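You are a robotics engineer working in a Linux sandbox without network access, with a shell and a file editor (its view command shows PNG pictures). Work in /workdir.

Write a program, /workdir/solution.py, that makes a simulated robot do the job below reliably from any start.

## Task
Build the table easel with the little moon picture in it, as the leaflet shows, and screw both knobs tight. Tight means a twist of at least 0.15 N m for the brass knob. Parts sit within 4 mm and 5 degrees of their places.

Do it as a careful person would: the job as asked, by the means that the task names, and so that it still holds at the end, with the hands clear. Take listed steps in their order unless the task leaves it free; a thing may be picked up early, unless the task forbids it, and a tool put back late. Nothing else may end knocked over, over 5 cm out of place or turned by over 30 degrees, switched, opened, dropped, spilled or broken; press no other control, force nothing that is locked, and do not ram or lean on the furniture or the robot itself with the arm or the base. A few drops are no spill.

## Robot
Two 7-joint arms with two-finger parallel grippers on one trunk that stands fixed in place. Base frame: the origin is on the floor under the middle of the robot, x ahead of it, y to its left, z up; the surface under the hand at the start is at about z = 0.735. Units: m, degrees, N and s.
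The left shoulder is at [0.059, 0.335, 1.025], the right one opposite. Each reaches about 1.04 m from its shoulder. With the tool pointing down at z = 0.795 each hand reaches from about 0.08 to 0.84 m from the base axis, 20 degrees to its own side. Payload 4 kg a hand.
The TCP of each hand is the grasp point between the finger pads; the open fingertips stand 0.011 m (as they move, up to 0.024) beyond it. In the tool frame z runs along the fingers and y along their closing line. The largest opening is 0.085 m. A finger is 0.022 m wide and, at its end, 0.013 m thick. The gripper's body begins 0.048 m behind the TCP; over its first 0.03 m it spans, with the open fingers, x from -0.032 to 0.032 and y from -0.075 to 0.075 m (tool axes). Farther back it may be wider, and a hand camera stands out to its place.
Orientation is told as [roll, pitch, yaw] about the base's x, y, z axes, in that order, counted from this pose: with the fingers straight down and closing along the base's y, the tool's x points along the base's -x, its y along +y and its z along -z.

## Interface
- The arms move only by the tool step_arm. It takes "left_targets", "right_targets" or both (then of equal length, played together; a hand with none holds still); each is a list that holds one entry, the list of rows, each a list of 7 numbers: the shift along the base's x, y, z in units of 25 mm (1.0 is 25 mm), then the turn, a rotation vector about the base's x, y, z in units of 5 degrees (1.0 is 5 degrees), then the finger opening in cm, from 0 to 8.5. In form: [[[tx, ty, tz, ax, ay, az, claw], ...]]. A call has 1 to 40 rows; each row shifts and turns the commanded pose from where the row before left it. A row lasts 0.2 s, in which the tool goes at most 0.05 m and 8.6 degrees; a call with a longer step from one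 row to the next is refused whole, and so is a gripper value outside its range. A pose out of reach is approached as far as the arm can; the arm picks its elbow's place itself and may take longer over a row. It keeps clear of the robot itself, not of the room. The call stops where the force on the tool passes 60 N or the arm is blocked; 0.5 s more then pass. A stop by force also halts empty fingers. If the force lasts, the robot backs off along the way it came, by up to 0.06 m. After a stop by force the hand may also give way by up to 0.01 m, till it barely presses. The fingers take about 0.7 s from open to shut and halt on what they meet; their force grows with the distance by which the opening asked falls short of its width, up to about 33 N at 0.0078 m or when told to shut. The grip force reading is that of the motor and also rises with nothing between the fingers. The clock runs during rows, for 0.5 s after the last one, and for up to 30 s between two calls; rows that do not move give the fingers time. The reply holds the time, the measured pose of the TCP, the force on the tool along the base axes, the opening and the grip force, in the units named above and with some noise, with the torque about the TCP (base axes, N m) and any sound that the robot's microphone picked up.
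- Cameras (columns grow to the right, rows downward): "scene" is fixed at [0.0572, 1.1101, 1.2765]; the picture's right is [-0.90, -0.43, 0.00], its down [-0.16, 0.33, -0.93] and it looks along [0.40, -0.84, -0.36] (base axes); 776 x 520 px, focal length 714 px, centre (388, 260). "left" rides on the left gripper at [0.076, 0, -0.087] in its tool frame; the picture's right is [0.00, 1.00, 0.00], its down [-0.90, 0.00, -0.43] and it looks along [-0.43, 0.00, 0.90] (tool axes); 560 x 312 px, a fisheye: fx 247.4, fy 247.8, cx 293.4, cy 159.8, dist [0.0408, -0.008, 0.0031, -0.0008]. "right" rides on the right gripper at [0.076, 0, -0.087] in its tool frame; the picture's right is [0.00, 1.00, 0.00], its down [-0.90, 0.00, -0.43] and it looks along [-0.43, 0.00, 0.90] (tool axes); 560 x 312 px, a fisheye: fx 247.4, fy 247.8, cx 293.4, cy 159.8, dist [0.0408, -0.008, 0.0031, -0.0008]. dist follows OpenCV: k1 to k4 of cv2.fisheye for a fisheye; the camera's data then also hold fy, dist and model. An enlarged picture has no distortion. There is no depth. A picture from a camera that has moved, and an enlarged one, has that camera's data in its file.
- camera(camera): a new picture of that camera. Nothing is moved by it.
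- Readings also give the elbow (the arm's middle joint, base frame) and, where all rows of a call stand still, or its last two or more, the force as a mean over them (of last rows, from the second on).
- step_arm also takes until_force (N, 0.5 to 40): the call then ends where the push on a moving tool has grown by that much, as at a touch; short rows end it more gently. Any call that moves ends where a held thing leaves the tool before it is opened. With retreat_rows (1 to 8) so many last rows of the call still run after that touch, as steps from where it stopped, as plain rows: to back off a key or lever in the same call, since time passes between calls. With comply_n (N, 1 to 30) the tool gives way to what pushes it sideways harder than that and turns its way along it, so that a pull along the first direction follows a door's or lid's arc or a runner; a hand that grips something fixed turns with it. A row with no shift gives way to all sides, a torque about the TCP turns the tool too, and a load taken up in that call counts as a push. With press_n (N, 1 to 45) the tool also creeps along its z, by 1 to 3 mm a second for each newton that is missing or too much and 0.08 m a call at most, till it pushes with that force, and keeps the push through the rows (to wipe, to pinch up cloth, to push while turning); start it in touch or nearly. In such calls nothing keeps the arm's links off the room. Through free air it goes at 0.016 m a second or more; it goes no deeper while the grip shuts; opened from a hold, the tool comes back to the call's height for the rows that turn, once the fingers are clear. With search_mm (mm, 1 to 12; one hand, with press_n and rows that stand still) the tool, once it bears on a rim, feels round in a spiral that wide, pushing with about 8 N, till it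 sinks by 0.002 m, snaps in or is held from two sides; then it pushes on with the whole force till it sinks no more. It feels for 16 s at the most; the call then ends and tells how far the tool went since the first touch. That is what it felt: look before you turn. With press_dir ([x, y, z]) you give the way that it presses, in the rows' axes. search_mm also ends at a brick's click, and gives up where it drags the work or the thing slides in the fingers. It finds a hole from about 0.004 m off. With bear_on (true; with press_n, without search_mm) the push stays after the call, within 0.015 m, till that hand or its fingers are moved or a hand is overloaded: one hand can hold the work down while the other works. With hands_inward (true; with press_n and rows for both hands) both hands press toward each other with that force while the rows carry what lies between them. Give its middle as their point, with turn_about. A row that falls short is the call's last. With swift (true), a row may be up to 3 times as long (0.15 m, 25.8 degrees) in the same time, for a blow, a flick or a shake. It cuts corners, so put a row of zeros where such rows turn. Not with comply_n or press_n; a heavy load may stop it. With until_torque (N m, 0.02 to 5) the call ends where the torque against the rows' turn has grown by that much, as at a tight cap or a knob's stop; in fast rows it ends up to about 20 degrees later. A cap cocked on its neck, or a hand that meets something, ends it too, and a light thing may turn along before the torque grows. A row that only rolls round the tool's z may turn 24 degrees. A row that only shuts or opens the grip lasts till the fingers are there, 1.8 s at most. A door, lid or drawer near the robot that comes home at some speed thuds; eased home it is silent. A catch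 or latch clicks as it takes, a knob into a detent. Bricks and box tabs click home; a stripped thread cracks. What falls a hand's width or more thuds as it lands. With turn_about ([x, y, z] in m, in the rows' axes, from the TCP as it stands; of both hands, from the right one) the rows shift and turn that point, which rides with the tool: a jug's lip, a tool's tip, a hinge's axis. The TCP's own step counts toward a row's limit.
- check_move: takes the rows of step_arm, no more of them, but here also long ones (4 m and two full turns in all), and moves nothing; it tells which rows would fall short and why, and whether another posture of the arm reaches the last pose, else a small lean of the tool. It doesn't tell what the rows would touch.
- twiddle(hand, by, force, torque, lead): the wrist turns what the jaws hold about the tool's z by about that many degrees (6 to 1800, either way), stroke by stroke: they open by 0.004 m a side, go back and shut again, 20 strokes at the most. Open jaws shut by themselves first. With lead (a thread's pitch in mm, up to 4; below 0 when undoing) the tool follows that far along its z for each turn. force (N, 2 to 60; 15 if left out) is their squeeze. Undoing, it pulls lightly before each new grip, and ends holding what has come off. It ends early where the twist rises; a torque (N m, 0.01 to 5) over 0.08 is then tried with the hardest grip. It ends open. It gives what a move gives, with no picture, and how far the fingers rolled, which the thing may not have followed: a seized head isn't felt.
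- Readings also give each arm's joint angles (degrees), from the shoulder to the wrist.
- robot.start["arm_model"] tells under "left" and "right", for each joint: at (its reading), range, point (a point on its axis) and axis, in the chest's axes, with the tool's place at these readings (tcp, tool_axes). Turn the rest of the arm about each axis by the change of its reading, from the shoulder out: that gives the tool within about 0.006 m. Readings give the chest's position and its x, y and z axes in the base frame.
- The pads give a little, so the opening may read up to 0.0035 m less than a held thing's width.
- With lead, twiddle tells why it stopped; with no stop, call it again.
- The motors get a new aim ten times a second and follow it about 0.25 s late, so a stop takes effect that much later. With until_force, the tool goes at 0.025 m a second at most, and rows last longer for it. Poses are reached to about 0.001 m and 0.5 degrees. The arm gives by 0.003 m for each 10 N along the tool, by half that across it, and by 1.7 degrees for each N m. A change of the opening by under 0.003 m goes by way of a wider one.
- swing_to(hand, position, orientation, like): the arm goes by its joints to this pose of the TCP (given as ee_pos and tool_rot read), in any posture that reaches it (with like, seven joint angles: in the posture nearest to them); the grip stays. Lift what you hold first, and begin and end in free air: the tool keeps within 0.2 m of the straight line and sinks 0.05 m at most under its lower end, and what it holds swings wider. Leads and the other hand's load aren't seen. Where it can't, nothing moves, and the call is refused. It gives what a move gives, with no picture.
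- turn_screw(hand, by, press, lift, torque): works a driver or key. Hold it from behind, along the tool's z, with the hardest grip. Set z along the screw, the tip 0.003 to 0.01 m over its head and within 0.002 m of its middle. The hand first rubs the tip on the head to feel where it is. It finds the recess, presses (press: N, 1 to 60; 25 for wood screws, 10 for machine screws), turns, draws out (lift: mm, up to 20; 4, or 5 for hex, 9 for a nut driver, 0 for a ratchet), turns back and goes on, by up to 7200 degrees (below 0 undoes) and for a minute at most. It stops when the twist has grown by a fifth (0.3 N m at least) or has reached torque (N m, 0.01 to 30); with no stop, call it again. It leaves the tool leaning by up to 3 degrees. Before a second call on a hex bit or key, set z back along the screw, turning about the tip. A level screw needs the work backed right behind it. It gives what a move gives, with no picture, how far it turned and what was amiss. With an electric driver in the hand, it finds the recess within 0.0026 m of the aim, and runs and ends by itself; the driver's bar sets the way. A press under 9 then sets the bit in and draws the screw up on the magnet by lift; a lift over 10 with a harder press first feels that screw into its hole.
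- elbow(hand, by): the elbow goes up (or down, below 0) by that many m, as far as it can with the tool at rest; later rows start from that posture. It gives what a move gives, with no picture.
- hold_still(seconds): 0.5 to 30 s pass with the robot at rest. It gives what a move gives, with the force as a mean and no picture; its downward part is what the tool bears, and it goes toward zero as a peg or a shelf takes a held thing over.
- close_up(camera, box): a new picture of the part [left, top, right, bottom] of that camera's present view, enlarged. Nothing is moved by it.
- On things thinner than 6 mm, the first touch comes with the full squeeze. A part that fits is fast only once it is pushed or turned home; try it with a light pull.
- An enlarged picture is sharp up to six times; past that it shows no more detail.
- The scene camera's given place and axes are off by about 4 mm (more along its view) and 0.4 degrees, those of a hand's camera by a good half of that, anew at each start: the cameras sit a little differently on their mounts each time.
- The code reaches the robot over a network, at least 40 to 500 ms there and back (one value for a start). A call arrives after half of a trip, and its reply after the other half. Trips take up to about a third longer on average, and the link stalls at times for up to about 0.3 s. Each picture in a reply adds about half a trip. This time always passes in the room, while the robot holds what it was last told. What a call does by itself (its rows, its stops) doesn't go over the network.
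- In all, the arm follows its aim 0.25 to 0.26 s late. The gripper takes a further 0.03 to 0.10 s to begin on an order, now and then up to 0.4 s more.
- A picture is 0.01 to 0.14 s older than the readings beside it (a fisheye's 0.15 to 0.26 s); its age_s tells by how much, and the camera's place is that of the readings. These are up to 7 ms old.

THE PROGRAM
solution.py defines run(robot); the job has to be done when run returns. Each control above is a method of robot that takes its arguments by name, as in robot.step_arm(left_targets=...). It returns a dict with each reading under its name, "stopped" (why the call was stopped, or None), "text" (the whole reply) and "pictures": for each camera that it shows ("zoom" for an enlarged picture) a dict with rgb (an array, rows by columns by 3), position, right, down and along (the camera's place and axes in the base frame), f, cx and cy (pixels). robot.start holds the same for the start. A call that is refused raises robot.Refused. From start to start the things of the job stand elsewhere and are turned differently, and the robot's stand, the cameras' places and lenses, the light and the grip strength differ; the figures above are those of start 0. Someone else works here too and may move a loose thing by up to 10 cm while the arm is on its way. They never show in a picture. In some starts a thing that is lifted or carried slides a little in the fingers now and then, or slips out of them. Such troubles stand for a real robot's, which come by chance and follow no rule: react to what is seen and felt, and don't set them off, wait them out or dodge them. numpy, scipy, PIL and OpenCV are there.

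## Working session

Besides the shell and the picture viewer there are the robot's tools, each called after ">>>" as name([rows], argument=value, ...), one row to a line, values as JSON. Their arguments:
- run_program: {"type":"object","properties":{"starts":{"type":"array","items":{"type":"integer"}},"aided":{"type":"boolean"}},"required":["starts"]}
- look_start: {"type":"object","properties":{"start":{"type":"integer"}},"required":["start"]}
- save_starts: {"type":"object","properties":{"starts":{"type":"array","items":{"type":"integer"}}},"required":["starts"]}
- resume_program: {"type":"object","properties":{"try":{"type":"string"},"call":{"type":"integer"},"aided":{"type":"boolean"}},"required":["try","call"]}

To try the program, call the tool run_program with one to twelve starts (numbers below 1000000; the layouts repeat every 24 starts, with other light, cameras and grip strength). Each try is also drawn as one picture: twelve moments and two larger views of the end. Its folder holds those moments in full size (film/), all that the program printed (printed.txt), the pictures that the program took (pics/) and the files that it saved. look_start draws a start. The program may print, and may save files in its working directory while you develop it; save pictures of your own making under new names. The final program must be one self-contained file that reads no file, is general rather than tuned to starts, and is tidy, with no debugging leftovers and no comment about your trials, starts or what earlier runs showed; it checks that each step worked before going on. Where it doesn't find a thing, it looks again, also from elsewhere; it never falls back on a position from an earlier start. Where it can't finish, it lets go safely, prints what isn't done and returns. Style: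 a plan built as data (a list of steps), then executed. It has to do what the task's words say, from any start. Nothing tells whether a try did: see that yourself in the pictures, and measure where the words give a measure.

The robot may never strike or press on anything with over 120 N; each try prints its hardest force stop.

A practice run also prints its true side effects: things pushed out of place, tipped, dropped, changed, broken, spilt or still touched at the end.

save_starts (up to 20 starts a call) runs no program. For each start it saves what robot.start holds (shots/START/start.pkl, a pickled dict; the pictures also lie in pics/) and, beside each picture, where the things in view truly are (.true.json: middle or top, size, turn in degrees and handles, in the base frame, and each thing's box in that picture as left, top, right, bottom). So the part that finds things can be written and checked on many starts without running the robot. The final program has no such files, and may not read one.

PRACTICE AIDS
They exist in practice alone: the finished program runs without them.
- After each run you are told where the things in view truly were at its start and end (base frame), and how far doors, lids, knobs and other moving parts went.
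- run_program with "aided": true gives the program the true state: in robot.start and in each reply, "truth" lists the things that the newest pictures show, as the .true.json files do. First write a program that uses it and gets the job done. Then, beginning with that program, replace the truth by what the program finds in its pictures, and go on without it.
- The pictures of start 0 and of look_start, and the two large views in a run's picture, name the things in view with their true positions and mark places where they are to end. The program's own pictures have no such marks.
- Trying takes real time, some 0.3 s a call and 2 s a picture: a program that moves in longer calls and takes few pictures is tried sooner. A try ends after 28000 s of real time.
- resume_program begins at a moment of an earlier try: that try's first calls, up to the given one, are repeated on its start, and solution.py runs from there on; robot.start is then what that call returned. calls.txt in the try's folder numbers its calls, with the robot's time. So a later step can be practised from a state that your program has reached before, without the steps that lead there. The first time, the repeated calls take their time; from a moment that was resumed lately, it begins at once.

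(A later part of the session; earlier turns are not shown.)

```bash
cd /workdir/dev; export OMP_NUM_THREADS=1 OPENBLAS_NUM_THREADS=1; cat > v2.py <<'E'
from v1 import *
# cache: calibrated views and true-initialised poses
D={}
for s in STARTS:
    log,truth=load(s); V,m=views_of(log); P={}
    for t in truth:
        if t['name'] in NM:
            sh,off=NM[t['name']]; c=t['centre']
            pose=on_table(c[0],c[1],t['yaw']+(90 if sh is MAST else 0))@sh.rests[0]@shift(*-np.array(off))
            P.setdefault(t['name'],[]).append(pose)
    vs=[v for v,z in zip(V,log) if z['tag']!='pic']
    P['easel base']=[fit(BASE,P['easel base'][0],vs,Boxes(),windows=(12,10,7,5,3,2,2),calibrate=True)]
    D[s]=(m,P); print(s,*[np.r_[v[:3]*1e3,np.degrees(v[3:])].round(2) for v in m.values()])
pickle.dump(D,open('/tmp/D.pkl','wb'))
E
python3 v2.py
cat > v3.py <<'E'
from v1 import *
D=pickle.load(open('/tmp/D.pkl','rb'))
def data(starts=STARTS):
    for s in starts:
        log,truth=load(s); V,m=views_of(log)
        for k in m: m[k][:]=D[s][0][k]
        yield s,log,V,D[s][1]
if __name__=='__main__':
  ims=[]
  for s,log,V,P in data([7,8,11,12]):
    for pose in P['easel mast'][:1]:
        pose=fit(MAST,pose,V,Boxes())
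        for h in (0,0.165):
            c=apply(pose,[0,0,h]); vs=[v for v in V if v.shows(c[None],Boxes())[0]]; v=max(vs,key=lambda v:v.focal/np.linalg.norm(v.pose[:3,3]-c))
            u=(v.project(c)*5).astype(int); im=np.pad(overlay(v,[(MAST,pose)],5),((200,200),(200,200),(0,0))); ims.append(im[u[1]:u[1]+400,u[0]:u[0]+400])
  sheet(ims,4)
E
python3 v3.py
```

```text
1 [-0.98 -0.15  0.18 -0.02  0.08 -0.17] [-4.09  0.62  2.71  0.02 -0.03 -0.04]
2 [-0.03  2.01  1.43 -0.02 -0.05 -0.01] [-0.17 -0.8  -1.68 -0.34  0.01 -0.06]
3 [ 0.38  1.67 -4.02  0.15  0.18  0.  ] [ 0.34 -1.6   5.35  0.11 -0.13  0.04]
4 [-2.43 -1.08 -1.    0.27  0.16 -0.24] [ 0.46  0.67 -2.03 -0.22 -0.    0.13]
5 [-0.94 -1.66  3.02  0.11  0.01  0.1 ] [ 2.29  2.31  1.63 -0.03 -0.1   0.03]
6 [ 0.46  1.92 -4.11  0.05 -0.12  0.35] [ 0.03 -0.16 -0.68  0.17  0.17 -0.11]
7 [ 1.28  0.27 -2.82  0.06 -0.06  0.13] [-1.56  0.55  6.85  0.17  0.2  -0.07]
8 [-1.8   0.39 -2.66 -0.13  0.12  0.02] [ 2.42  0.22 -2.05 -0.02  0.06 -0.01]
11 [-0.64  1.2   0.54  0.19  0.06  0.07] [ 1.29 -1.22  0.96  0.1  -0.12 -0.06]
12 [-1.04 -1.74 -2.5   0.12  0.19  0.22] [ 2.52 -0.51  1.55  0.04 -0.23 -0.06]
13 [-0.2   1.76  0.1   0.22  0.05  0.09] [-1.1   0.36 -0.92  0.19 -0.02 -0.18]
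15 [-2.4   0.58  0.74  0.36  0.13 -0.12] [ 1.04  2.48  2.57 -0.15  0.13 -0.05]
17 [-0.8  -0.92  2.01 -0.09  0.03  0.09] [ 0.48  0.14  0.58  0.06 -0.02 -0.24]
19 [-2.72 -0.12 -0.94  0.12  0.07  0.09] [-1.96 -1.36  1.43 -0.11 -0.04  0.06]
```

View /tmp/m.png

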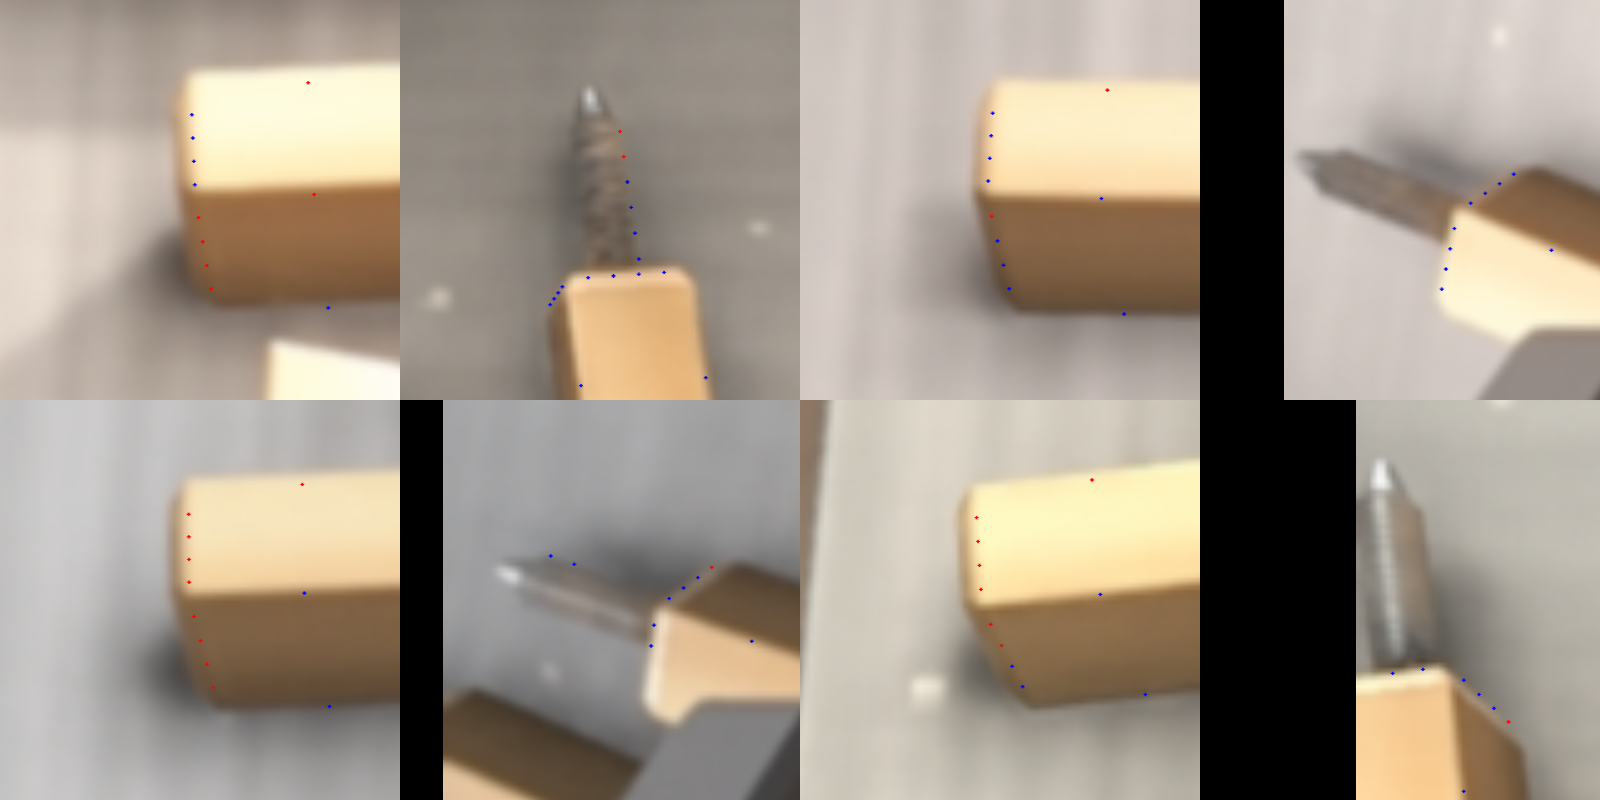

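```bash
cd /workdir; python3 - <<'E'
s=open('src/20_shapes.py').read()
s=s.replace('''    wood, stud = Boxes.spans((-7, 7, -7, 7, 0, 155)), Boxes.spans((-2.5, 2.5, -2.5, 2.5, 155, 180))
    thread = turned([(3, height, 0) for height in range(158, 174, 3)], 24)
    return Shape(wood + stud, [box_edges(wood, 1.0), thread], pale_wood, [shift(z=0.007) @ spin(Y, 90)])''','''    wood, stud = Boxes.spans((-7, 7, -7, 7, 0, 158)), Boxes.spans((-2.5, 2.5, -2.5, 2.5, 158, 180))
    edges = box_edges(wood, 2.0)
    edges[edges[:, 1, 2] != 0, 4] = 0
    thread = turned([(3, height, 0) for height in range(161, 175, 3)])
    return Shape(wood + stud, [edges, thread], pale_wood, [shift(z=0.007) @ spin(Y, 90)])''')
s=s.replace('MAST_LENGTH = 0.155\nSOCKET_DEPTH = 0.032','MAST_LENGTH = 0.158\nSOCKET_DEPTH = 0.035')
open('src/20_shapes.py','w').write(s)
E
cd dev; export OMP_NUM_THREADS=1 OPENBLAS_NUM_THREADS=1; cat > v4.py <<'E'
from v3 import *
ALL=list(data())
for nm in sys.argv[1:]:
    nm=[n for n in NM if nm in n][0]; sh=NM[nm][0]; E=sh.edges
    key=[tuple(np.round(np.r_[e[1],e[2],e[3],(e[0]-e[1]*(e[0]@e[1]))*1e3],1)) for e in E]
    acc={}
    for s,log,V,P in ALL:
        blk=Boxes.join([NM[n][0].boxes.at(p) for n in P for p in P[n] if n!=nm])
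        for pose in P.get(nm,[]):
            pose=fit(sh,pose,V,blk)
            for v in V:
                p,al,m,w=match(sh,pose,v,blk,3)
                if not len(p): continue
                loc=apply(inverse(pose),p); idx=np.linalg.norm(loc[:,None]-E[:,0],axis=2).argmin(1); n=al[:,::-1]*(-1,1)
                for k in range(len(p)):
                    e=E[idx[k]]
                    if not e[1].any(): dirs=(e[2],e[2]*0); kk=('ring',round(e[0][2]*1e3,1))
                    else: dirs=(e[2],e[3]) if (e[2]!=e[3]).any() else (e[2],np.cross(e[1],e[2])); kk=key[idx[k]]
                    J=[(v.project(p[k]+pose[:3,:3]@d*1e-3)-v.project(p[k]))@n[k] for d in dirs]
                    acc.setdefault(kk,[]).append((*J,m[k],w[k],idx[k]))
    print(nm); c=0
    for kk,a in acc.items():
        a=np.array(a); x=np.zeros(2)
        if len(a)<25: continue
        for _ in range(8):
            w=a[:,3]/(1+((a[:,2]-a[:,:2]@x)/.6)**2); x=np.linalg.solve((a[:,:2].T*w)@a[:,:2]+np.eye(2)*3,(a[:,:2].T*w)@a[:,2])
        e=E[int(a[0,4])]; mid=E[np.unique(a[:,4]).astype(int),0].mean(0)*1e3
        d2=e[3] if (e[2]!=e[3]).any() else np.cross(e[1],e[2])
        if sh in(BAR,PICTURE) and len(np.unique(a[:,4]))==1: continue
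        f=lambda v:'%.0f,%.0f,%.0f'%tuple(v)
        print('  at',f(mid),'n',len(a),'move %.1f,%.1f,%.1f'%tuple(x[0]*e[2]+x[1]*d2*e[1].any()),'w%.1f'%a[:,3].mean(),'r%.1f'%np.median(np.abs(a[:,2]-a[:,:2]@x)),end='\n' if c%2 else ' |'); c+=1
    print()
E
python3 v4.py base mast knob
```

```text
easel base
  at -0,-24,13 n 611 move 0.0,-0.2,0.6 w1.0 r0.2 |  at -0,-17,52 n 1483 move 0.0,-0.1,0.2 w1.0 r0.4
  at -0,17,46 n 1486 move 0.0,0.1,0.2 w1.0 r0.4 |  at 75,-17,11 n 42 move -0.3,0.0,0.2 w1.0 r0.2
  at 75,-0,49 n 683 move 0.1,0.1,0.4 w1.0 r0.4 |  at 75,-20,32 n 384 move 0.1,-0.0,0.0 w0.9 r0.4
  at 75,13,27 n 179 move 0.1,-0.5,0.1 w1.0 r0.3 |  at -53,18,0 n 527 move -0.3,0.0,0.7 w0.9 r0.6
  at -0,-49,0 n 85 move 0.0,0.5,-0.2 w1.0 r0.4 |  at -0,-49,11 n 1254 move 0.0,0.2,-0.9 w1.0 r0.5
  at -0,81,11 n 1252 move 0.0,0.1,-0.8 w1.0 r0.4 |  at 79,16,0 n 220 move -1.0,0.0,0.1 w0.9 r1.1
  at 53,24,11 n 894 move -0.1,-0.0,-0.3 w0.9 r0.4 |  at 79,16,11 n 1038 move 0.0,0.0,-0.8 w1.0 r0.4
  at 53,-49,6 n 226 move 0.7,0.4,0.0 w0.9 r0.8 |  at 79,-49,6 n 84 move -0.9,0.4,0.0 w1.0 r0.6
  at 79,81,6 n 90 move -0.7,-0.5,-0.0 w0.9 r0.7 |  at 43,-0,49 n 495 move 0.2,0.1,0.5 w1.0 r0.4
  at 0,-7,50 n 976 move 0.0,0.2,0.4 w1.0 r0.4 |  at 57,0,49 n 479 move -0.3,0.1,0.6 w1.0 r0.4
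  at -0,7,48 n 983 move 0.0,-0.2,0.4 w1.0 r0.4 |  at -75,-0,49 n 709 move -0.1,0.0,0.2 w1.0 r0.4
  at -75,-20,32 n 389 move -0.1,0.1,-0.0 w1.0 r0.4 |  at -79,16,11 n 1042 move -0.1,-0.0,-0.9 w1.0 r0.4
  at -53,24,11 n 916 move -0.0,-0.0,-0.4 w0.9 r0.5 |  at -79,-49,6 n 87 move 1.3,0.3,0.0 w1.0 r0.6
  at -53,-49,6 n 233 move -0.5,0.3,0.0 w0.9 r0.5 |  at 53,20,0 n 461 move 0.1,0.0,1.0 w0.9 r0.5
  at 53,81,6 n 218 move 0.7,0.1,0.0 w0.9 r0.5 |  at -57,-0,49 n 481 move 0.3,0.1,0.5 w1.0 r0.4
  at -43,0,49 n 500 move -0.2,0.1,0.4 w1.0 r0.4 |  at -53,81,6 n 244 move -0.4,-0.4,-0.0 w0.9 r0.6
  at -75,-17,11 n 46 move 0.1,0.0,0.2 w1.0 r0.3 |  at -75,13,27 n 191 move 0.2,-0.5,0.1 w0.9 r0.5
  at -79,16,0 n 249 move 1.0,0.0,-0.6 w0.9 r0.8 |  at -79,81,6 n 88 move 0.9,-0.2,0.0 w0.9 r0.5
  at -0,10,7 n 94 move 0.0,-0.1,0.4 w1.0 r0.3 |  at -0,81,0 n 94 move -0.0,-1.0,-0.3 w1.0 r1.2

easel mast
  at 0,-7,158 n 225 move 0.0,0.2,-0.2 w1.0 r0.5 |  at 0,7,0 n 181 move 0.0,-1.2,0.5 w1.0 r0.6
  at 0,7,158 n 216 move -0.0,-0.6,-0.0 w1.0 r0.3 |  at -7,0,0 n 397 move 1.0,0.0,0.2 w1.0 r0.6
  at -7,0,158 n 463 move 0.2,0.0,-0.1 w1.0 r0.3 |  at -7,-7,79 n 1500 move 0.0,-0.2,0.0 w1.0 r0.2
  at -7,7,79 n 1208 move 0.0,0.2,0.0 w1.0 r0.2 |  at 7,7,79 n 602 move 1.1,-0.6,0.0 w1.0 r0.4
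  at -0,0,161 n 252 move -0.1,-0.3,0.0 w0.9 r0.5 |  at -0,-0,164 n 269 move -0.1,-0.2,0.0 w0.9 r0.5
  at -0,-0,167 n 262 move -0.1,-0.2,0.0 w0.9 r0.6 |  at -0,-0,170 n 263 move -0.0,-0.2,0.0 w0.9 r0.5
  at -0,-0,173 n 264 move -0.0,-0.2,0.0 w0.9 r0.4 |  at 0,-7,0 n 228 move 0.0,0.6,0.2 w0.9 r0.4
  at 7,-7,79 n 895 move 0.0,0.1,0.0 w1.0 r0.3 |
brass knob
  at 0,0,2 n 844 move 0.1,-0.3,0.0 w1.0 r0.4 |  at 0,0,5 n 837 move 0.1,-0.3,0.0 w1.0 r0.3
  at 0,0,8 n 823 move 0.1,-0.2,0.0 w1.0 r0.3 |  at 0,0,11 n 810 move 0.1,-0.2,0.0 w1.0 r0.3
  at -0,0,12 n 844 move 0.1,-0.3,-0.0 w1.0 r0.3 |  at -0,-0,13 n 646 move -0.0,-0.3,-0.1 w1.0 r0.3
  at -0,-0,13 n 462 move -0.3,0.0,-0.1 w1.0 r0.3 |  at -12,5,0 n 31 move 0.4,-0.1,0.3 w1.0 r0.5
  at -13,2,0 n 32 move 0.4,-0.1,0.4 w1.0 r0.4 |  at -13,-2,0 n 33 move 0.4,0.1,0.2 w1.0 r0.5
  at -12,-5,0 n 35 move 0.5,0.2,0.3 w1.0 r0.4 |  at -10,-8,0 n 32 move 0.3,0.2,0.2 w1.0 r0.5
  at -8,-10,0 n 33 move 0.1,0.2,-0.3 w1.0 r0.6 |  at -5,-12,0 n 33 move 0.1,0.3,0.1 w1.0 r0.7
  at -2,-13,0 n 30 move 0.0,0.3,0.2 w1.0 r0.8 |  at -2,13,0 n 25 move 0.1,-0.5,0.2 w1.0 r0.3
  at -5,12,0 n 27 move 0.1,-0.3,0.2 w1.0 r0.4 |  at -8,10,0 n 30 move 0.2,-0.3,0.4 w1.0 r0.4
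  at -10,8,0 n 28 move 0.2,-0.2,0.2 w1.0 r0.5 |  at -0,0,13 n 209 move -0.2,-0.1,-0.1 w1.0 r0.4
  at 2,-13,0 n 28 move -0.0,0.4,0.3 w1.0 r0.7 |  at 5,-12,0 n 28 move -0.1,0.3,0.2 w1.0 r0.5
  at -0,1,14 n 104 move 0.3,-0.0,-0.2 w1.0 r0.5 |
```

```bash
cd /workdir; python3 - <<'E'
s=open('src/20_shapes.py').read()
s=s.replace("SEAT = shift(z=0.0492)","SEAT = shift(z=0.0495)")
s=s.replace('''    feet = Boxes.spans((-79, -53, -49, 81, 0, 11.5), (53, 79, -49, 81, 0, 11.5))
    sockets = [square(SEAT @ shift(x), 14.6) for x in MAST_X]
    return Shape(block + feet, [box_edges(block), box_edges(feet, 1.8), *sockets], pale_wood)''','''    feet = Boxes.spans((-79, -53, -49, 81, 0, 11), (53, 79, -49, 81, 0, 11))
    bevels = box_edges(feet, 2.2)
    sockets = [square(SEAT @ shift(x), 14.4) for x in MAST_X]
    return Shape(block + feet, [box_edges(block), bevels[bevels[:, 0, 2] > MM], *sockets], pale_wood)''')
s=s.replace('12.8','12.6')
open('src/20_shapes.py','w').write(s)
s=open('src/25_vision.py').read()
a=s.index('def support('); b=s.index('def table_grid')
s=s[:a]+'''def support(shape, pose, views, blockers, tolerance=1.2):
    """How well the views bear out a pose: the weight of the evidence, and the share of edges found."""
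    hits, coloured = [], []
    for view in views:
        _, _, misses, weights = match(shape, pose, view, blockers, 2 * tolerance)
        hits.extend(weights * np.exp(-(misses / tolerance) ** 2 / 2))
        core = apply(pose, shape.core)
        core = core[view.shows(core, blockers)]
        if shape.colour and len(core):
            coloured.extend(shape.colour(*view.tint(view.project(core)[None]))[0])
    found = sum(hits) * min(1.0, 2 * np.mean(coloured or [0.5]))
    return found - 0.45 * len(hits), found / max(len(hits), 30)


'''+s[b:]
a=s.index('def best_fit(')
s=s[:a]+'''def best_fit(shape, guesses, views, blockers, tolerance=1.2, **options):
    """Of several guesses, the pose that fits best without lying inside something else, or None."""
    poses = [fit(shape, guess, views, blockers, **options) for guess in guesses]
    rated = [(*support(shape, pose, views, blockers, tolerance), k) for k, pose in enumerate(poses)
             if shape.boxes.at(pose).gap(blockers) > -4 * MM]
    borne_out = [(evidence, k) for evidence, share, k in rated if share > ENOUGH_EDGES]
    return poses[max(borne_out)[1]] if borne_out else None


'''
s=s.replace("ON_TABLE = (","ENOUGH_EDGES = 0.55\nON_TABLE = (")
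open('src/25_vision.py','w').write(s)
s=open('dev/v1.py').read()
s=s.replace("if __name__","_bf=best_fit\ndef best_fit(sh,g,v,b,tol=1.2,**k):\n    p=_bf(sh,g,v,b,tol,**k); return p,(0 if p is None else support(sh,p,v,b,tol)[1])\nif __name__").replace("support(BASE,pose,vs,blk)","support(BASE,pose,vs,blk)[1]").replace("items.append((sh,None)); continue\n        if sh is BASE","items.append((sh,pose)); continue\n        if sh is BASE")
s=s.replace("  sheet([overlay(v,items) for v in S+[V[4],V[7]]],3)","    IM+=[overlay(v,items) for v in (S[0],S[2])]\n  sheet(IM[:6],3)").replace("NM={","IM=[]\nNM={")
open('dev/v1.py','w').write(s)
E
cd dev; export OMP_NUM_THREADS=1 OPENBLAS_NUM_THREADS=1; (python3 v1.py 6 8 > /tmp/a.txt 2>&1 &  python3 v1.py 1 13 2 > /tmp/b.txt 2>&1; wait); cat /tmp/a.txt /tmp/b.txt; python3 v4.py ledge bar pic
```

```text
6 xe 0.556/-0.1 0.95 leaf 0.82 (-2 1) cal 0.84 | bas 0.87 (-0 -0 0) | pic 0.76 (1 -1 0) | led 0.91 (0 0 0) | bar 0.84 (0 -0 0) | mas 0.86 (0 -0 -0) | mas 0.95 (1 0 0) | kno 0.94 (0 -1) | kno 0.84 (-0 1) x0.00 x0.00 x0.00 10s
8 xe 0.404/-0.3 0.97 leaf 0.84 (-4 0) cal 0.87 | bas 0.87 (-0 -0 0) | pic 0.89 (-0 1 0) | led 0.92 (-0 -1 0) | bar 0.82 (-0 -1 -0) | mas 0.94 (-1 0 1) | mas 0.97 (-1 1 -0) | kno 0.96 (-1 1) | kno 0.92 (-0 -1) x0.00 x0.00 x0.00 10s
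1 xe 0.307/0.5 0.94 leaf 0.73 (0 2) cal 0.85 | bas 0.80 (0 -0 -0) | pic 0.91 (-1 1 1) | led 0.78 (0 -0 0) | bar 0.81 (-0 0 -0) | mas 0.84 (-0 1 -0) | mas 0.78 (-1 1 0) | kno 0.87 (-2 1) | kno 0.88 (-1 1) x0.00 x0.00 x0.57 10s
13 xe 0.456/0.2 0.97 leaf 0.83 (-1 0) cal 0.82 | bas 0.90 (0 -0 -0) | pic 0.89 (0 -1 0) | led 0.86 (0 -1 -0) | bar 0.80 (-0 -0 0) | mas 0.87 (-1 -1 0) | mas 0.84 (-1 -1 -0) | kno 0.92 (-0 -1) | kno 0.67 (-9 -4) x0.00 x0.00 x0.00 10s
2 xe 0.556/0.1 0.99 leaf 0.75 (-2 0) cal 0.82 | bas 0.88 (-0 -0 0) | little moon picture none | led 0.86 (0 0 -0) | bar 0.80 (-1 -0 -0) | mas 0.92 (0 0 0) | mas 0.94 (0 -0 -0) | kno 0.88 (-0 -0) | kno 0.91 (-1 -1) x0.00 x0.00 x0.00 9s
easel ledge
  at 0,14,12 n 793 move 0.0,0.1,0.2 w1.0 r0.3 |  at -85,-7,12 n 376 move -0.0,0.0,0.1 w0.9 r0.5
  at 85,-7,12 n 319 move 0.0,0.0,-0.0 w0.9 r0.5 |  at 85,-29,10 n 80 move -0.1,0.5,0.0 w0.8 r0.5
  at 85,14,6 n 115 move -0.2,-0.2,-0.0 w1.0 r0.4 |  at 0,-29,18 n 550 move 0.0,0.3,-0.0 w1.0 r0.4
  at 0,-24,18 n 555 move -0.0,-0.1,-0.3 w0.8 r0.3 |  at -85,-27,18 n 99 move 0.1,0.0,0.0 w0.9 r0.5
  at 85,-27,18 n 82 move -0.2,-0.0,-0.3 w1.0 r0.4 |  at 85,-24,15 n 45 move -0.4,-0.3,-0.0 w0.9 r0.3
  at -58,0,12 n 207 move 0.0,0.0,0.2 w1.0 r0.4 |  at 0,-8,12 n 381 move 0.0,0.3,0.4 w1.0 r0.3
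  at -42,-0,12 n 215 move -0.1,0.0,0.3 w1.0 r0.4 |  at 0,8,12 n 446 move 0.0,-0.2,0.3 w1.0 r0.3
  at 42,0,12 n 202 move 0.3,0.0,-0.4 w1.0 r0.2 |  at 58,-0,12 n 205 move -0.2,0.0,0.8 w1.0 r0.4
  at 0,14,0 n 512 move 0.0,0.2,0.6 w1.0 r0.3 |  at -85,-7,0 n 72 move -0.1,0.0,0.4 w1.0 r0.4
  at -85,14,6 n 131 move -0.2,-0.3,-0.0 w1.0 r0.4 |  at -85,-24,15 n 58 move 0.1,-0.6,0.0 w0.9 r0.3
  at 0,-29,0 n 197 move 0.0,0.3,0.0 w0.9 r0.3 |  at -85,-29,10 n 127 move 0.4,0.0,0.0 w0.9 r0.3

easel top bar
  at -0,-29,18 n 340 move -0.0,-0.4,-0.4 w1.0 r0.2 |  at -0,14,18 n 336 move 0.0,0.3,-0.5 w1.0 r0.1
  at -70,-7,18 n 197 move -0.3,-0.0,-0.4 w1.0 r0.2 |  at 70,-7,18 n 195 move 0.4,0.0,-0.4 w1.0 r0.2
  at -70,14,8 n 52 move 0.1,-0.6,0.0 w0.9 r0.3 |  at 70,14,8 n 40 move -0.4,-0.0,-0.0 w0.9 r0.2
  at -0,14,0 n 97 move 0.0,-0.3,0.2 w1.0 r0.5 |  at -70,-29,8 n 44 move -0.2,0.5,0.0 w1.0 r0.3
  at 70,-29,8 n 47 move -0.4,0.5,0.0 w1.0 r0.3 |  at -0,-29,0 n 77 move 0.0,0.6,-0.2 w1.0 r0.8

little moon picture
  at -0,-8,110 n 483 move 0.0,-0.1,0.3 w1.0 r0.3 |  at -0,8,110 n 465 move 0.0,0.0,-0.1 w1.0 r0.3
  at -75,0,110 n 151 move -0.2,-0.0,-0.3 w1.0 r0.3 |  at 75,0,110 n 151 move -0.0,0.0,0.3 w1.0 r0.3
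  at -0,-8,0 n 484 move 0.0,0.0,0.6 w0.9 r0.7 |  at -75,-8,55 n 384 move -0.0,0.5,0.0 w0.9 r0.3
  at 75,-8,55 n 392 move -0.1,-0.1,-0.0 w0.9 r0.2 |
```

View /tmp/m.png

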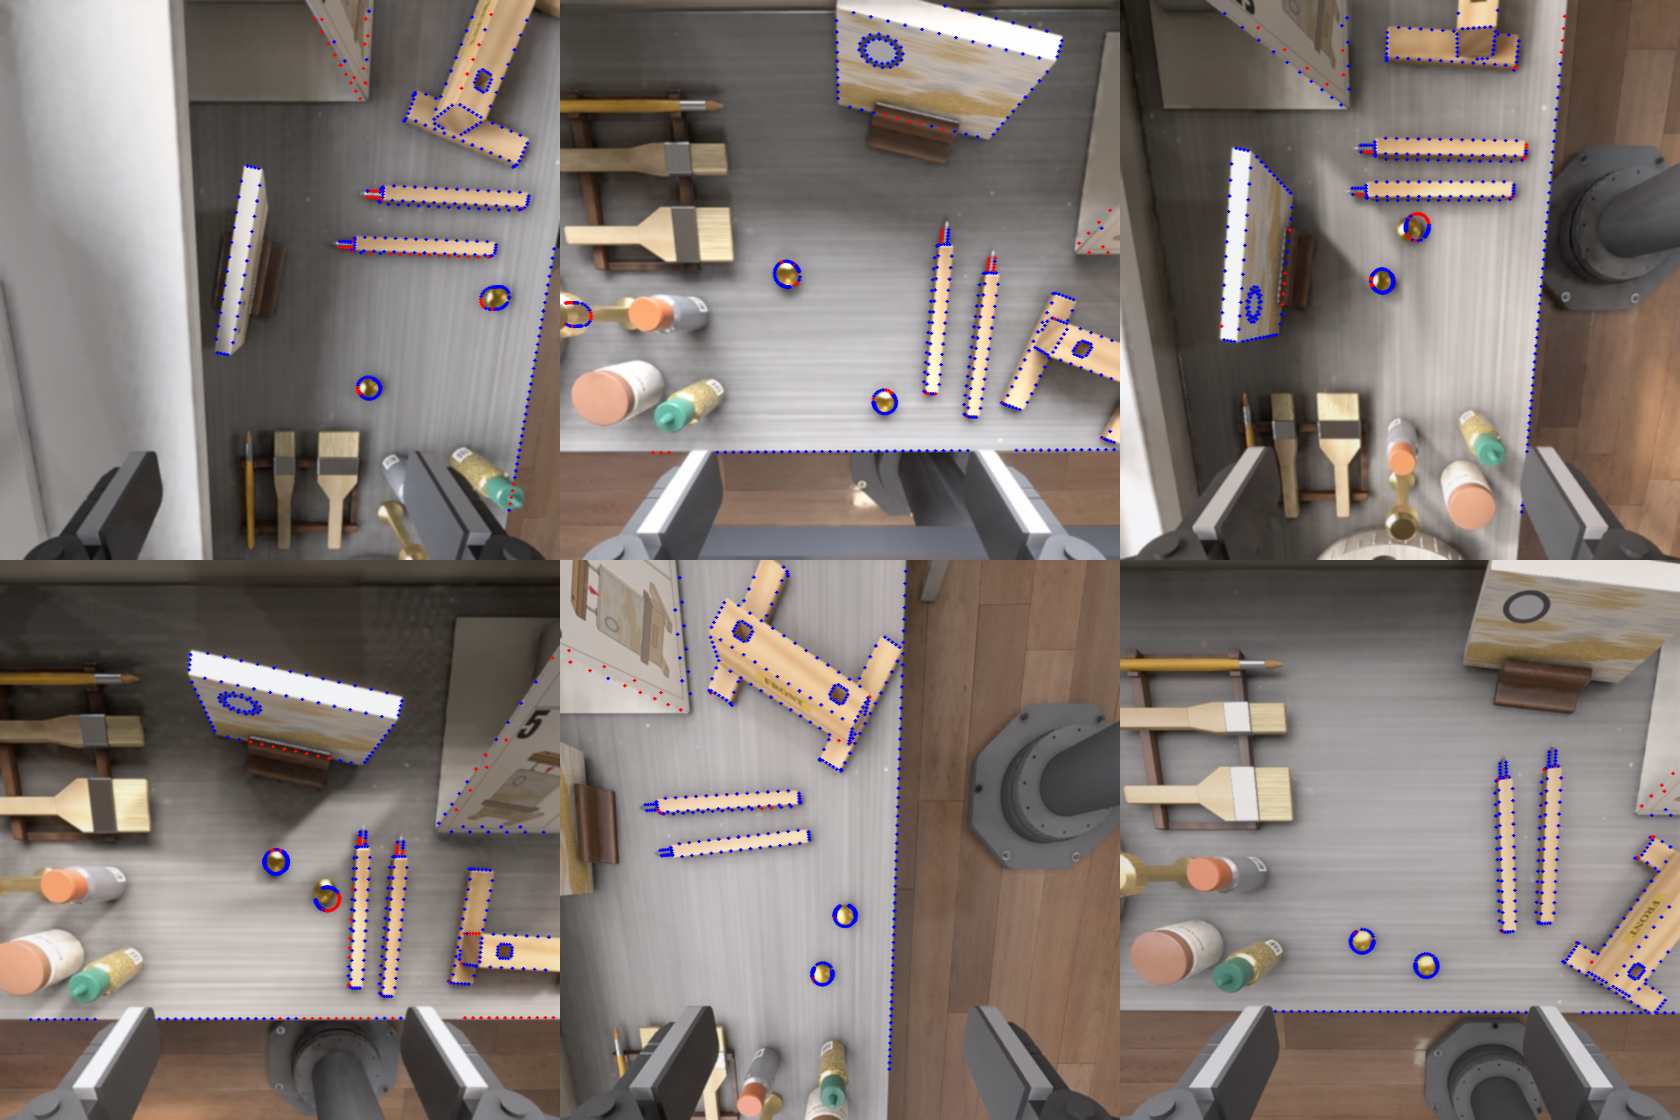

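```bash
cd /workdir; python3 - <<'E'
s=open('src/20_shapes.py').read()
s=s.replace('''    def __init__(self, boxes, edges, colour=None, rests=(np.eye(4),)):
        self.boxes, self.edges, self.colour, self.rests = boxes, np.concatenate(edges), colour, rests
        self.inner = boxes.grown(-0.9 * MM)''','''    def __init__(self, name, boxes, edges, colour=None, rest=np.eye(4), inset=0.9):
        self.name, self.boxes, self.edges = name, boxes, np.concatenate(edges)
        self.colour, self.rest = colour, rest
        self.inner = boxes.grown(-inset * MM)''')
s=s.replace('its colour and the ways it can rest on the table','its colour and how it rests on the table')
s=s.replace("Shape(block + feet","Shape('base', block + feet").replace("Shape(wood + stud, [edges, thread], pale_wood, [shift(z=0.007) @ spin(Y, 90)])","Shape('mast', wood + stud, [edges, thread], pale_wood, shift(z=0.007) @ spin(Y, 90))")
s=s.replace("Shape(boxes, [box_edges(boxes), *holes], dark_wood)","Shape('ledge', boxes, [box_edges(boxes), *holes], dark_wood)")
s=s.replace("Shape(boxes, [box_edges(boxes), *holes], pale_wood)","Shape('top bar', boxes, [box_edges(boxes), *holes], pale_wood)")
s=s.replace("Shape(boxes, [box_edges(boxes), *moon], rests=[shift(z=0.008)])","Shape('picture', boxes, [box_edges(boxes), *moon], rest=shift(z=0.008))")
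s=s.replace("Shape(boxes, [box_edges(boxes)])","Shape('picture holder', boxes, [box_edges(boxes)])")
s=s.replace("Shape(Boxes.spans((-9, 9, -9, 9, 0, 15)), [turned(side + dome), foot], brass)","Shape('knob', Boxes.spans((-12, 12, -12, 12, 0, 18)), [turned(side + dome), foot], brass, inset=3.5)")
s=s.replace("    return Shape(boxes, [figure(face, [(-210, 0), (210, 0), (210, 302), (-210, 302)], 20), *panels])","    border = figure(face, [(-210, 0), (210, 0), (210, 302), (-210, 302)], 20)\n    return Shape('leaflet', boxes, [border, *panels])")
s=s.replace("Boxes.spans((-210, 210, 150, 193, 0, 262))","Boxes.spans(\n        (-210, 210, 150, 193, 0, 262), (-210, 210, 100, 150, 0, 170), (-210, 210, 50, 100, 0, 82))")
s=s.replace('''    return Shape(Boxes.spans((0, 440, -900, 1200, -40, 0)), [edge(-0.4 * Y, 0.5 * Y, Z, -X, count=90)])''','''    """The table's top, from its front edge on, with the wall and the window sill behind it."""
    boxes = Boxes.spans((0, 440, -900, 1200, -60, 0), (440, 600, -900, 1200, -60, 1200),
                        (372, 440, -900, 1200, 108, 146))
    return Shape('table', boxes, [edge(-0.4 * Y, 0.5 * Y, Z, -X, count=90)])''')
s=s.replace("GRAZING = 0.12\n","").replace("# ---------------------------------------------------------------- the parts and their edges\n","""# ---------------------------------------------------------------- the parts and their edges

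GRAZING = 0.12
SEAT = shift(z=0.0495) @ spin(X, -10)
MAST_X = (-0.05, 0.05)
MAST_LENGTH = 0.158
STUD_LENGTH = 0.022
SOCKET_DEPTH = 0.035
PLATE = 0.012

""")
a=s.index("SEAT = shift",s.index("class Shape")); b=s.index("def base_shape")
s=s[:a]+s[b:]
open('src/20_shapes.py','w').write(s)
E
cat > src/25_vision.py <<'E'
# ---------------------------------------------------------------- vision

ENOUGH_EDGES = 0.55
ON_TABLE = (20, 20, 0.05, 0.02, 0.02, 15)
COARSE = (12, 8, 5, 3, 2, 1)
FINE = (3, 2, 1.2, 0.8)
MOUNT_SPREAD = np.r_[1.7 * MM, 1.7 * MM, 3 * MM, np.radians((0.2, 0.2, 0.2))]


def twist_pose(twist):
    return frame(twist[:3], rodrigues(twist[3:]))


class View:
    """An enlarged picture. `mount` is its camera's error (shift, turn), shared by all its pictures."""

    def __init__(self, picture, mount, blockers):
        axes = np.array([picture['right'], picture['down'], picture['along']]).T
        self.given = frame(picture['position'], Rotation.from_matrix(axes).as_matrix())
        self.mount, self.blockers = mount, blockers
        self.focal, self.centre = picture['f'], np.array([picture['cx'], picture['cy']]) - 0.5
        self.image = cv2.GaussianBlur(picture['rgb'].astype(np.float32), (0, 0), 0.7)
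        pixels = self.image[::8, ::8].reshape(-1, 3)
        colourfulness = np.ptp(pixels, axis=1) / (pixels.max(1) + 1)
        dull = (colourfulness <= np.percentile(colourfulness, 50)) & (pixels.max(1) < 245)
        self.grey = np.median(pixels[dull], axis=0) + 1 if dull.any() else np.full(3, 200.0)

    @property
    def pose(self):
        return self.given @ twist_pose(self.mount)

    def project(self, points):
        local = apply(inverse(self.pose), points)
        return self.focal * local[..., :2] / np.maximum(local[..., 2:], 1e-4) + self.centre

    def pixels_per_mm(self, point):
        return self.focal * MM / max(apply(inverse(self.pose), point)[2], 0.08)

    def shows(self, points, blockers):
        pixels = self.project(points)
        shown = ((pixels > 5) & (pixels < np.array(self.image.shape[1::-1]) - 6)).all(1)
        shown[shown] = ~(self.blockers + blockers).hide(points[shown], self.pose[:3, 3])
        return shown

    def sample(self, pixels):
        """The colours at a two-dimensional array of pixel places."""
        return cv2.remap(self.image, pixels.astype(np.float32), None, cv2.INTER_LINEAR,
                         borderMode=cv2.BORDER_REPLICATE)

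    def tint(self, pixels):
        """Hue, saturation and brightness, relative to the grey of the picture."""
        return cv2.split(cv2.cvtColor((self.sample(pixels) / self.grey).astype(np.float32), cv2.COLOR_RGB2HSV))

    def edges_near(self, pixels, along, window):
        """How far across its direction each edge really is, and how plainly it shows (0 to 1)."""
        steps = np.arange(-window - 2, window + 2.1, 0.5)
        across = pixels[:, None] + (along[:, ::-1] * (-1, 1))[:, None] * steps[:, None]
        profile = sum(self.sample(across + k * along[:, None]) for k in (-1.5, 0, 1.5)) / 3
        slope = np.linalg.norm(profile[:, 2:] - profile[:, :-2], axis=2) / (profile[:, 1:-1].mean(2) + 60)
        before, here, after = slope[:, :-2], slope[:, 1:-1], slope[:, 2:]
        merit = np.sqrt(here) * np.exp(-(steps[2:-2] / window) ** 2) * ((here >= before) & (here > after))
        best = np.arange(len(pixels)), merit.argmax(1)
        finer = (before - after)[best] / ((before + after - 2 * here)[best] - 1e-9) / 4
        plainness = ((here[best] - 0.025) / 0.075).clip(0, 1) * (merit[best] > 0)
        return steps[2:-2][best[1]] + finer.clip(-1, 1), plainness


def match(shape, pose, view, blockers, window):
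    """The edges of a thing in one view: points, directions in the picture, misses and weights."""
    points, tangents = shape.outline(apply(inverse(pose), view.pose[:3, 3]))
    points, tangents = apply(pose, points), tangents @ pose[:3, :3].T
    shown = view.shows(points, blockers)
    points, pixels = points[shown], view.project(points[shown])
    along = unit(view.project(points + 1e-4 * tangents[shown]) - pixels)
    misses, weights = view.edges_near(pixels, along, window) if len(points) else (np.zeros(0),) * 2
    return points, along, misses, weights


def fit(shape, pose, views, blockers, spread=ON_TABLE, pivot=None, windows=COARSE, calibrate=False):
    """Move a pose till the thing's edges lie on those in the views.

    spread (mm and degrees, in the pivot's axes) tells how far it may be off, windows (mm) how far
    to look for an edge in each round. With calibrate, the cameras' mounts are fitted too.
    """
    pivot = frame(apply(pose, shape.middle)) if pivot is None else pivot
    local, twist = inverse(pivot) @ pose, np.zeros(6)
    mounts = list({id(view.mount): view.mount for view in views}.values()) if calibrate else []
    spread = np.r_[np.multiply(spread[:3], MM), np.radians(spread[3:]), np.tile(MOUNT_SPREAD, len(mounts))]
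    for window in windows:
        found = []
        for view in views:
            width = max(2.0, window * view.pixels_per_mm(apply(pose, shape.middle)))
            points, along, miss, weight = match(shape, pose, view, blockers, width)
            camera = view.pose
            seen, across = apply(inverse(camera), points), along[:, ::-1] * (-1, 1)
            rate = view.focal / seen[:, 2:] * np.c_[across, -(across * seen[:, :2]).sum(1) / seen[:, 2]]
            push = rate @ camera[:3, :3].T @ pivot[:3, :3]
            columns = [push, np.cross(apply(inverse(pivot), points), push)]
            columns += [-np.c_[rate, np.cross(seen, rate)] * (view.mount is mount) for mount in mounts]
            found.append((np.hstack(columns), miss, weight, np.full(len(miss), width)))
        rows, misses, weights, widths = map(np.concatenate, zip(*found))
        step, state = np.zeros(len(spread)), np.concatenate([twist, *mounts])
        for scale in (1.0, 0.5, 0.3, 0.2):
            trust = weights / (1 + ((misses - rows @ step) / np.maximum(widths * scale, 0.5)) ** 2)
            step = np.linalg.solve((rows.T * trust) @ rows + np.diag(spread ** -2.0),
                                   (rows.T * trust) @ misses - state / spread ** 2)
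        for k, unknown in enumerate([twist, *mounts]):
            unknown += step[6 * k:6 * k + 6]
        pose = pivot @ twist_pose(twist) @ local
    return pose


def support(shape, pose, views, blockers, tolerance=0.6):
    """How well the views bear out a pose: the weight of the evidence, and the share of edges found."""
    hits, coloured = [], []
    for view in views:
        width = max(1.2, tolerance * view.pixels_per_mm(apply(pose, shape.middle)))
        _, _, misses, weights = match(shape, pose, view, blockers, 2 * width)
        hits.extend(weights * np.exp(-(misses / width) ** 2 / 2))
        core = apply(pose, shape.core)
        core = core[view.shows(core, blockers)]
        if shape.colour and len(core):
            coloured.extend(shape.colour(*view.tint(view.project(core)[None]))[0])
    found = sum(hits) * min(1.0, 2 * np.mean(coloured or [0.5]))
    return found - 0.45 * len(hits), found / max(len(hits), 25)


def best_fit(shape, guesses, views, blockers, tolerance=0.6, **options):
    """Of several guesses, the fitted pose that the views bear out best, or None."""
    poses = [fit(shape, guess, views, blockers, **options) for guess in guesses]
    rated = [(*support(shape, pose, views, blockers, tolerance), k) for k, pose in enumerate(poses)]
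    borne_out = [(evidence, k) for evidence, share, k in rated if share > ENOUGH_EDGES]
    return poses[max(borne_out)[1]] if borne_out else None


def table_grid(area, cell, height):
    x, y = np.meshgrid(np.arange(*area[0], cell), np.arange(*area[1], cell))
    return np.dstack([x, y, np.full_like(x, TABLE_Z + height)])


def shown_on_grid(view, grid, blockers, every=4):
    coarse = grid[every // 2::every, every // 2::every]
    shown = view.shows(coarse.reshape(-1, 3), blockers).reshape(coarse.shape[:2])
    return cv2.resize(shown.astype(np.float32), grid.shape[1::-1])


def peaks(score, count, apart):
    score = score.copy()
    for _ in range(count):
        _, best, _, (column, row) = cv2.minMaxLoc(score)
        if best > 0.15:
            yield row, column
        cv2.circle(score, (column, row), apart, 0, -1)


def guess_by_outline(shape, rest, views, blockers, area, count=4, cell=0.0025):
    """Poses at which the rim of the thing's top lies on edges in the views."""
    points = apply(rest, shape.edges[:, 0])
    tangents, one, other = (shape.edges[:, k] @ rest[:3, :3].T for k in (1, 2, 3))
    level = tangents.any(1) & (np.abs(tangents[:, 2]) < 0.3) & (np.maximum(one[:, 2], other[:, 2]) > 0.7)
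    rim = level & (points[:, 2] > points[level, 2].max() - 0.007)
    middle = (points[rim].max(0) + points[rim].min(0)) / 2
    grid = table_grid(area, cell, middle[2])
    maps, seen = np.zeros((8, *grid.shape[:2]), np.float32), 0
    for view in views:
        flat, shown = np.log(view.sample(view.project(grid)) + 60), shown_on_grid(view, grid, blockers)
        gx, gy = cv2.Sobel(flat, -1, 1, 0), cv2.Sobel(flat, -1, 0, 1)
        slopes = [np.linalg.norm(gx * np.sin(a) - gy * np.cos(a), axis=2) for a in np.arange(8) * np.pi / 8]
        for k in range(8):
            plain = ((slopes[k] - slopes[k - 4] - 0.15) / 0.6).clip(0, 1).astype(np.float32)
            maps[k] += shown * cv2.GaussianBlur(cv2.dilate(plain, None), (0, 0), 0.8)
        seen = seen + shown
    pad, (rows, columns) = int(0.1 / cell), grid.shape[:2]
    maps = np.pad(maps / np.maximum(seen, 1), ((0, 0), (pad, pad), (pad, pad)))
    yaws, scores = np.arange(0, 360, 5), []
    for yaw in yaws:
        offsets = np.round(apply(spin(Z, yaw), points[rim] - middle) / cell).astype(int) + pad
        ways = np.round((heading(tangents[rim].T) + yaw) / 22.5).astype(int) % 8
        scores.append(sum(maps[k, j:j + rows, i:i + columns] for (i, j, _), k in zip(offsets, ways)) / len(ways))
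    best = yaws[np.argmax(scores, axis=0)]
    return [on_table(*grid[at][:2], best[at] + flip) @ shift(*-middle[:2]) @ rest
            for at in peaks(np.max(scores, axis=0), count, int(0.015 / cell)) for flip in (0, 180)]


def guess_by_colour(shape, rest, views, blockers, area, count=4, cell=0.0025):
    """Poses at which a small round thing lies on a spot of its colour."""
    middle = apply(rest, shape.middle)
    grid = table_grid(area, cell, middle[2])
    shown = [shown_on_grid(view, grid, blockers) for view in views]
    spots = sum(s * shape.colour(*view.tint(view.project(grid))) for s, view in zip(shown, views))
    spots = spots / np.maximum(sum(shown), 1)
    score = cv2.GaussianBlur(spots, (0, 0), 0.006 / cell) - cv2.GaussianBlur(spots, (0, 0), 0.02 / cell)
    return [on_table(*grid[at][:2], turn) @ shift(2 * MM) @ shift(*-middle[:2]) @ rest
            for at in peaks(score, count, int(0.02 / cell)) for turn in (0, 120, 240)]


def search(shape, views, blockers, area, tolerance=0.6):
    """The pose of a thing that rests somewhere on the table, or None."""
    guess, windows = (guess_by_colour, (4, 3, 2, 1)) if shape is KNOB else (guess_by_outline, COARSE)
    guesses = [pose for pose in guess(shape, shape.rest, views, blockers, area)
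               if shape.boxes.at(pose).gap(blockers) > -6 * MM]
    return best_fit(shape, guesses, views, blockers, tolerance, windows=windows)


def clutter(views, known, area, cell=0.005, coarse=4):
    """Columns that hold all the colourful things on the table which are not among the known ones."""
    grid = table_grid(area, cell, 0)
    heights, verdicts = np.zeros(grid.shape[:2], np.float32), []
    for view in views:
        hue, saturation, brightness = view.tint(view.project(grid))
        colourful = (saturation > 0.25) & (brightness > 0.5) & ((hue < 185) | (hue > 260))
        colourful = cv2.dilate(cv2.erode(colourful.astype(np.float32), np.ones((2, 2))), None)
        verdicts.append((2 * colourful - 1) * (shown_on_grid(view, grid, known.grown(0.008), 1) > 0.5))
    for height in np.arange(0.01, 0.14, 0.01):
        votes = []
        for view, verdict in zip(views, verdicts):
            eye = view.pose[:3, 3]
            behind = eye + (grid - eye) * (eye[2] - TABLE_Z) / (eye[2] - TABLE_Z - height)
            places = (behind - grid[0, 0])[..., :2] / cell
            votes.append(cv2.remap(verdict, places.astype(np.float32), None, cv2.INTER_NEAREST))
        heights[(np.min(votes, axis=0) >= 0) & (np.sum(votes, axis=0) >= 2)] = height + 0.01
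    tops = cv2.dilate(heights, np.ones((coarse, coarse)), anchor=(0, 0))[::coarse, ::coarse]
    middles = grid[::coarse, ::coarse][tops > 0] + (coarse - 1) * cell / 2 * (X + Y)
    return Boxes([frame(middle) for middle in middles],
                 [(coarse * cell / 2, coarse * cell / 2, top) for top in tops[tops > 0]])


E
cat > dev/v1b.py <<'E'
from v3 import *
ims=[]
for s,log,V,P in data([int(a) for a in sys.argv[1:]]):
    S=V[:4]; truth=load(s)[1]; T=[t for t in truth if t['name']=='leaflet'][0]['centre']; xe=T[0]-.32
    xe=best_fit(TABLE,[on_table(x,0,0) for x in np.arange(.25,.66,.015)],V[:2],Boxes(),3,spread=(20,.01,.01,.01,.01,.5))[0,3]
    known=Boxes.join([NM[n][0].boxes.at(p) for n in P for p in P[n]]+[LEAFLET.boxes.at(on_table(T[0]-.095,T[1],-90)),HOLDER.boxes.at(P['little moon picture'][0]@shift(z=-.008))])
    t0=time.time(); C=clutter(S,known,((xe+.005,xe+.435),(-.7,.8))); print(s,len(C.poses),time.time()-t0)
    g=table_grid(((xe-.02,xe+.45),(-.6,.75)),.002,0); im=np.zeros((*g.shape[:2],3),np.float32)
    for v in S[2:]:
        m=shown_on_grid(v,g,Boxes())>.5; im[m]=v.sample(v.project(g))[m]
    im=np.ascontiguousarray(im[...,::-1]).astype(np.uint8)
    for p,h in zip(C.poses,C.halves):
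        a=((p[:2,3]-h[:2]-g[0,0,:2])/.002).astype(int); b=((p[:2,3]+h[:2]-g[0,0,:2])/.002).astype(int)
        cv2.rectangle(im,tuple(map(int,a)),tuple(map(int,b-1)),(0,255,0) if h[2]<.04 else (0,255,255) if h[2]<.08 else (0,0,255),1)
    ims.append(im[:675,:235])
sheet(ims,len(ims))
E
cd dev; sed -i 's/rests\[0\]/rest/g' v1.py v2.py; python3 v1b.py 1 5 7 12 15 19
```

```text
Traceback (most recent call last):
  File "/workdir/dev/v1b.py", line 5, in <module>
    xe=best_fit(TABLE,[on_table(x,0,0) for x in np.arange(.25,.66,.015)],V[:2],Boxes(),3,spread=(20,.01,.01,.01,.01,.5))[0,3]
       ~~~~~~~~~~~~~~~~~~~~~~~~~~~~~~~~~~~~~~~~~~~~~~~~~~~~~~~~~~~~~~~~~~~~~~~~~~~~~~~~~~~~~~~~~~~~~~~~~~~~~~~~~~~~~~~~~^^^^^
TypeError: tuple indices must be integers or slices, not tuple
```

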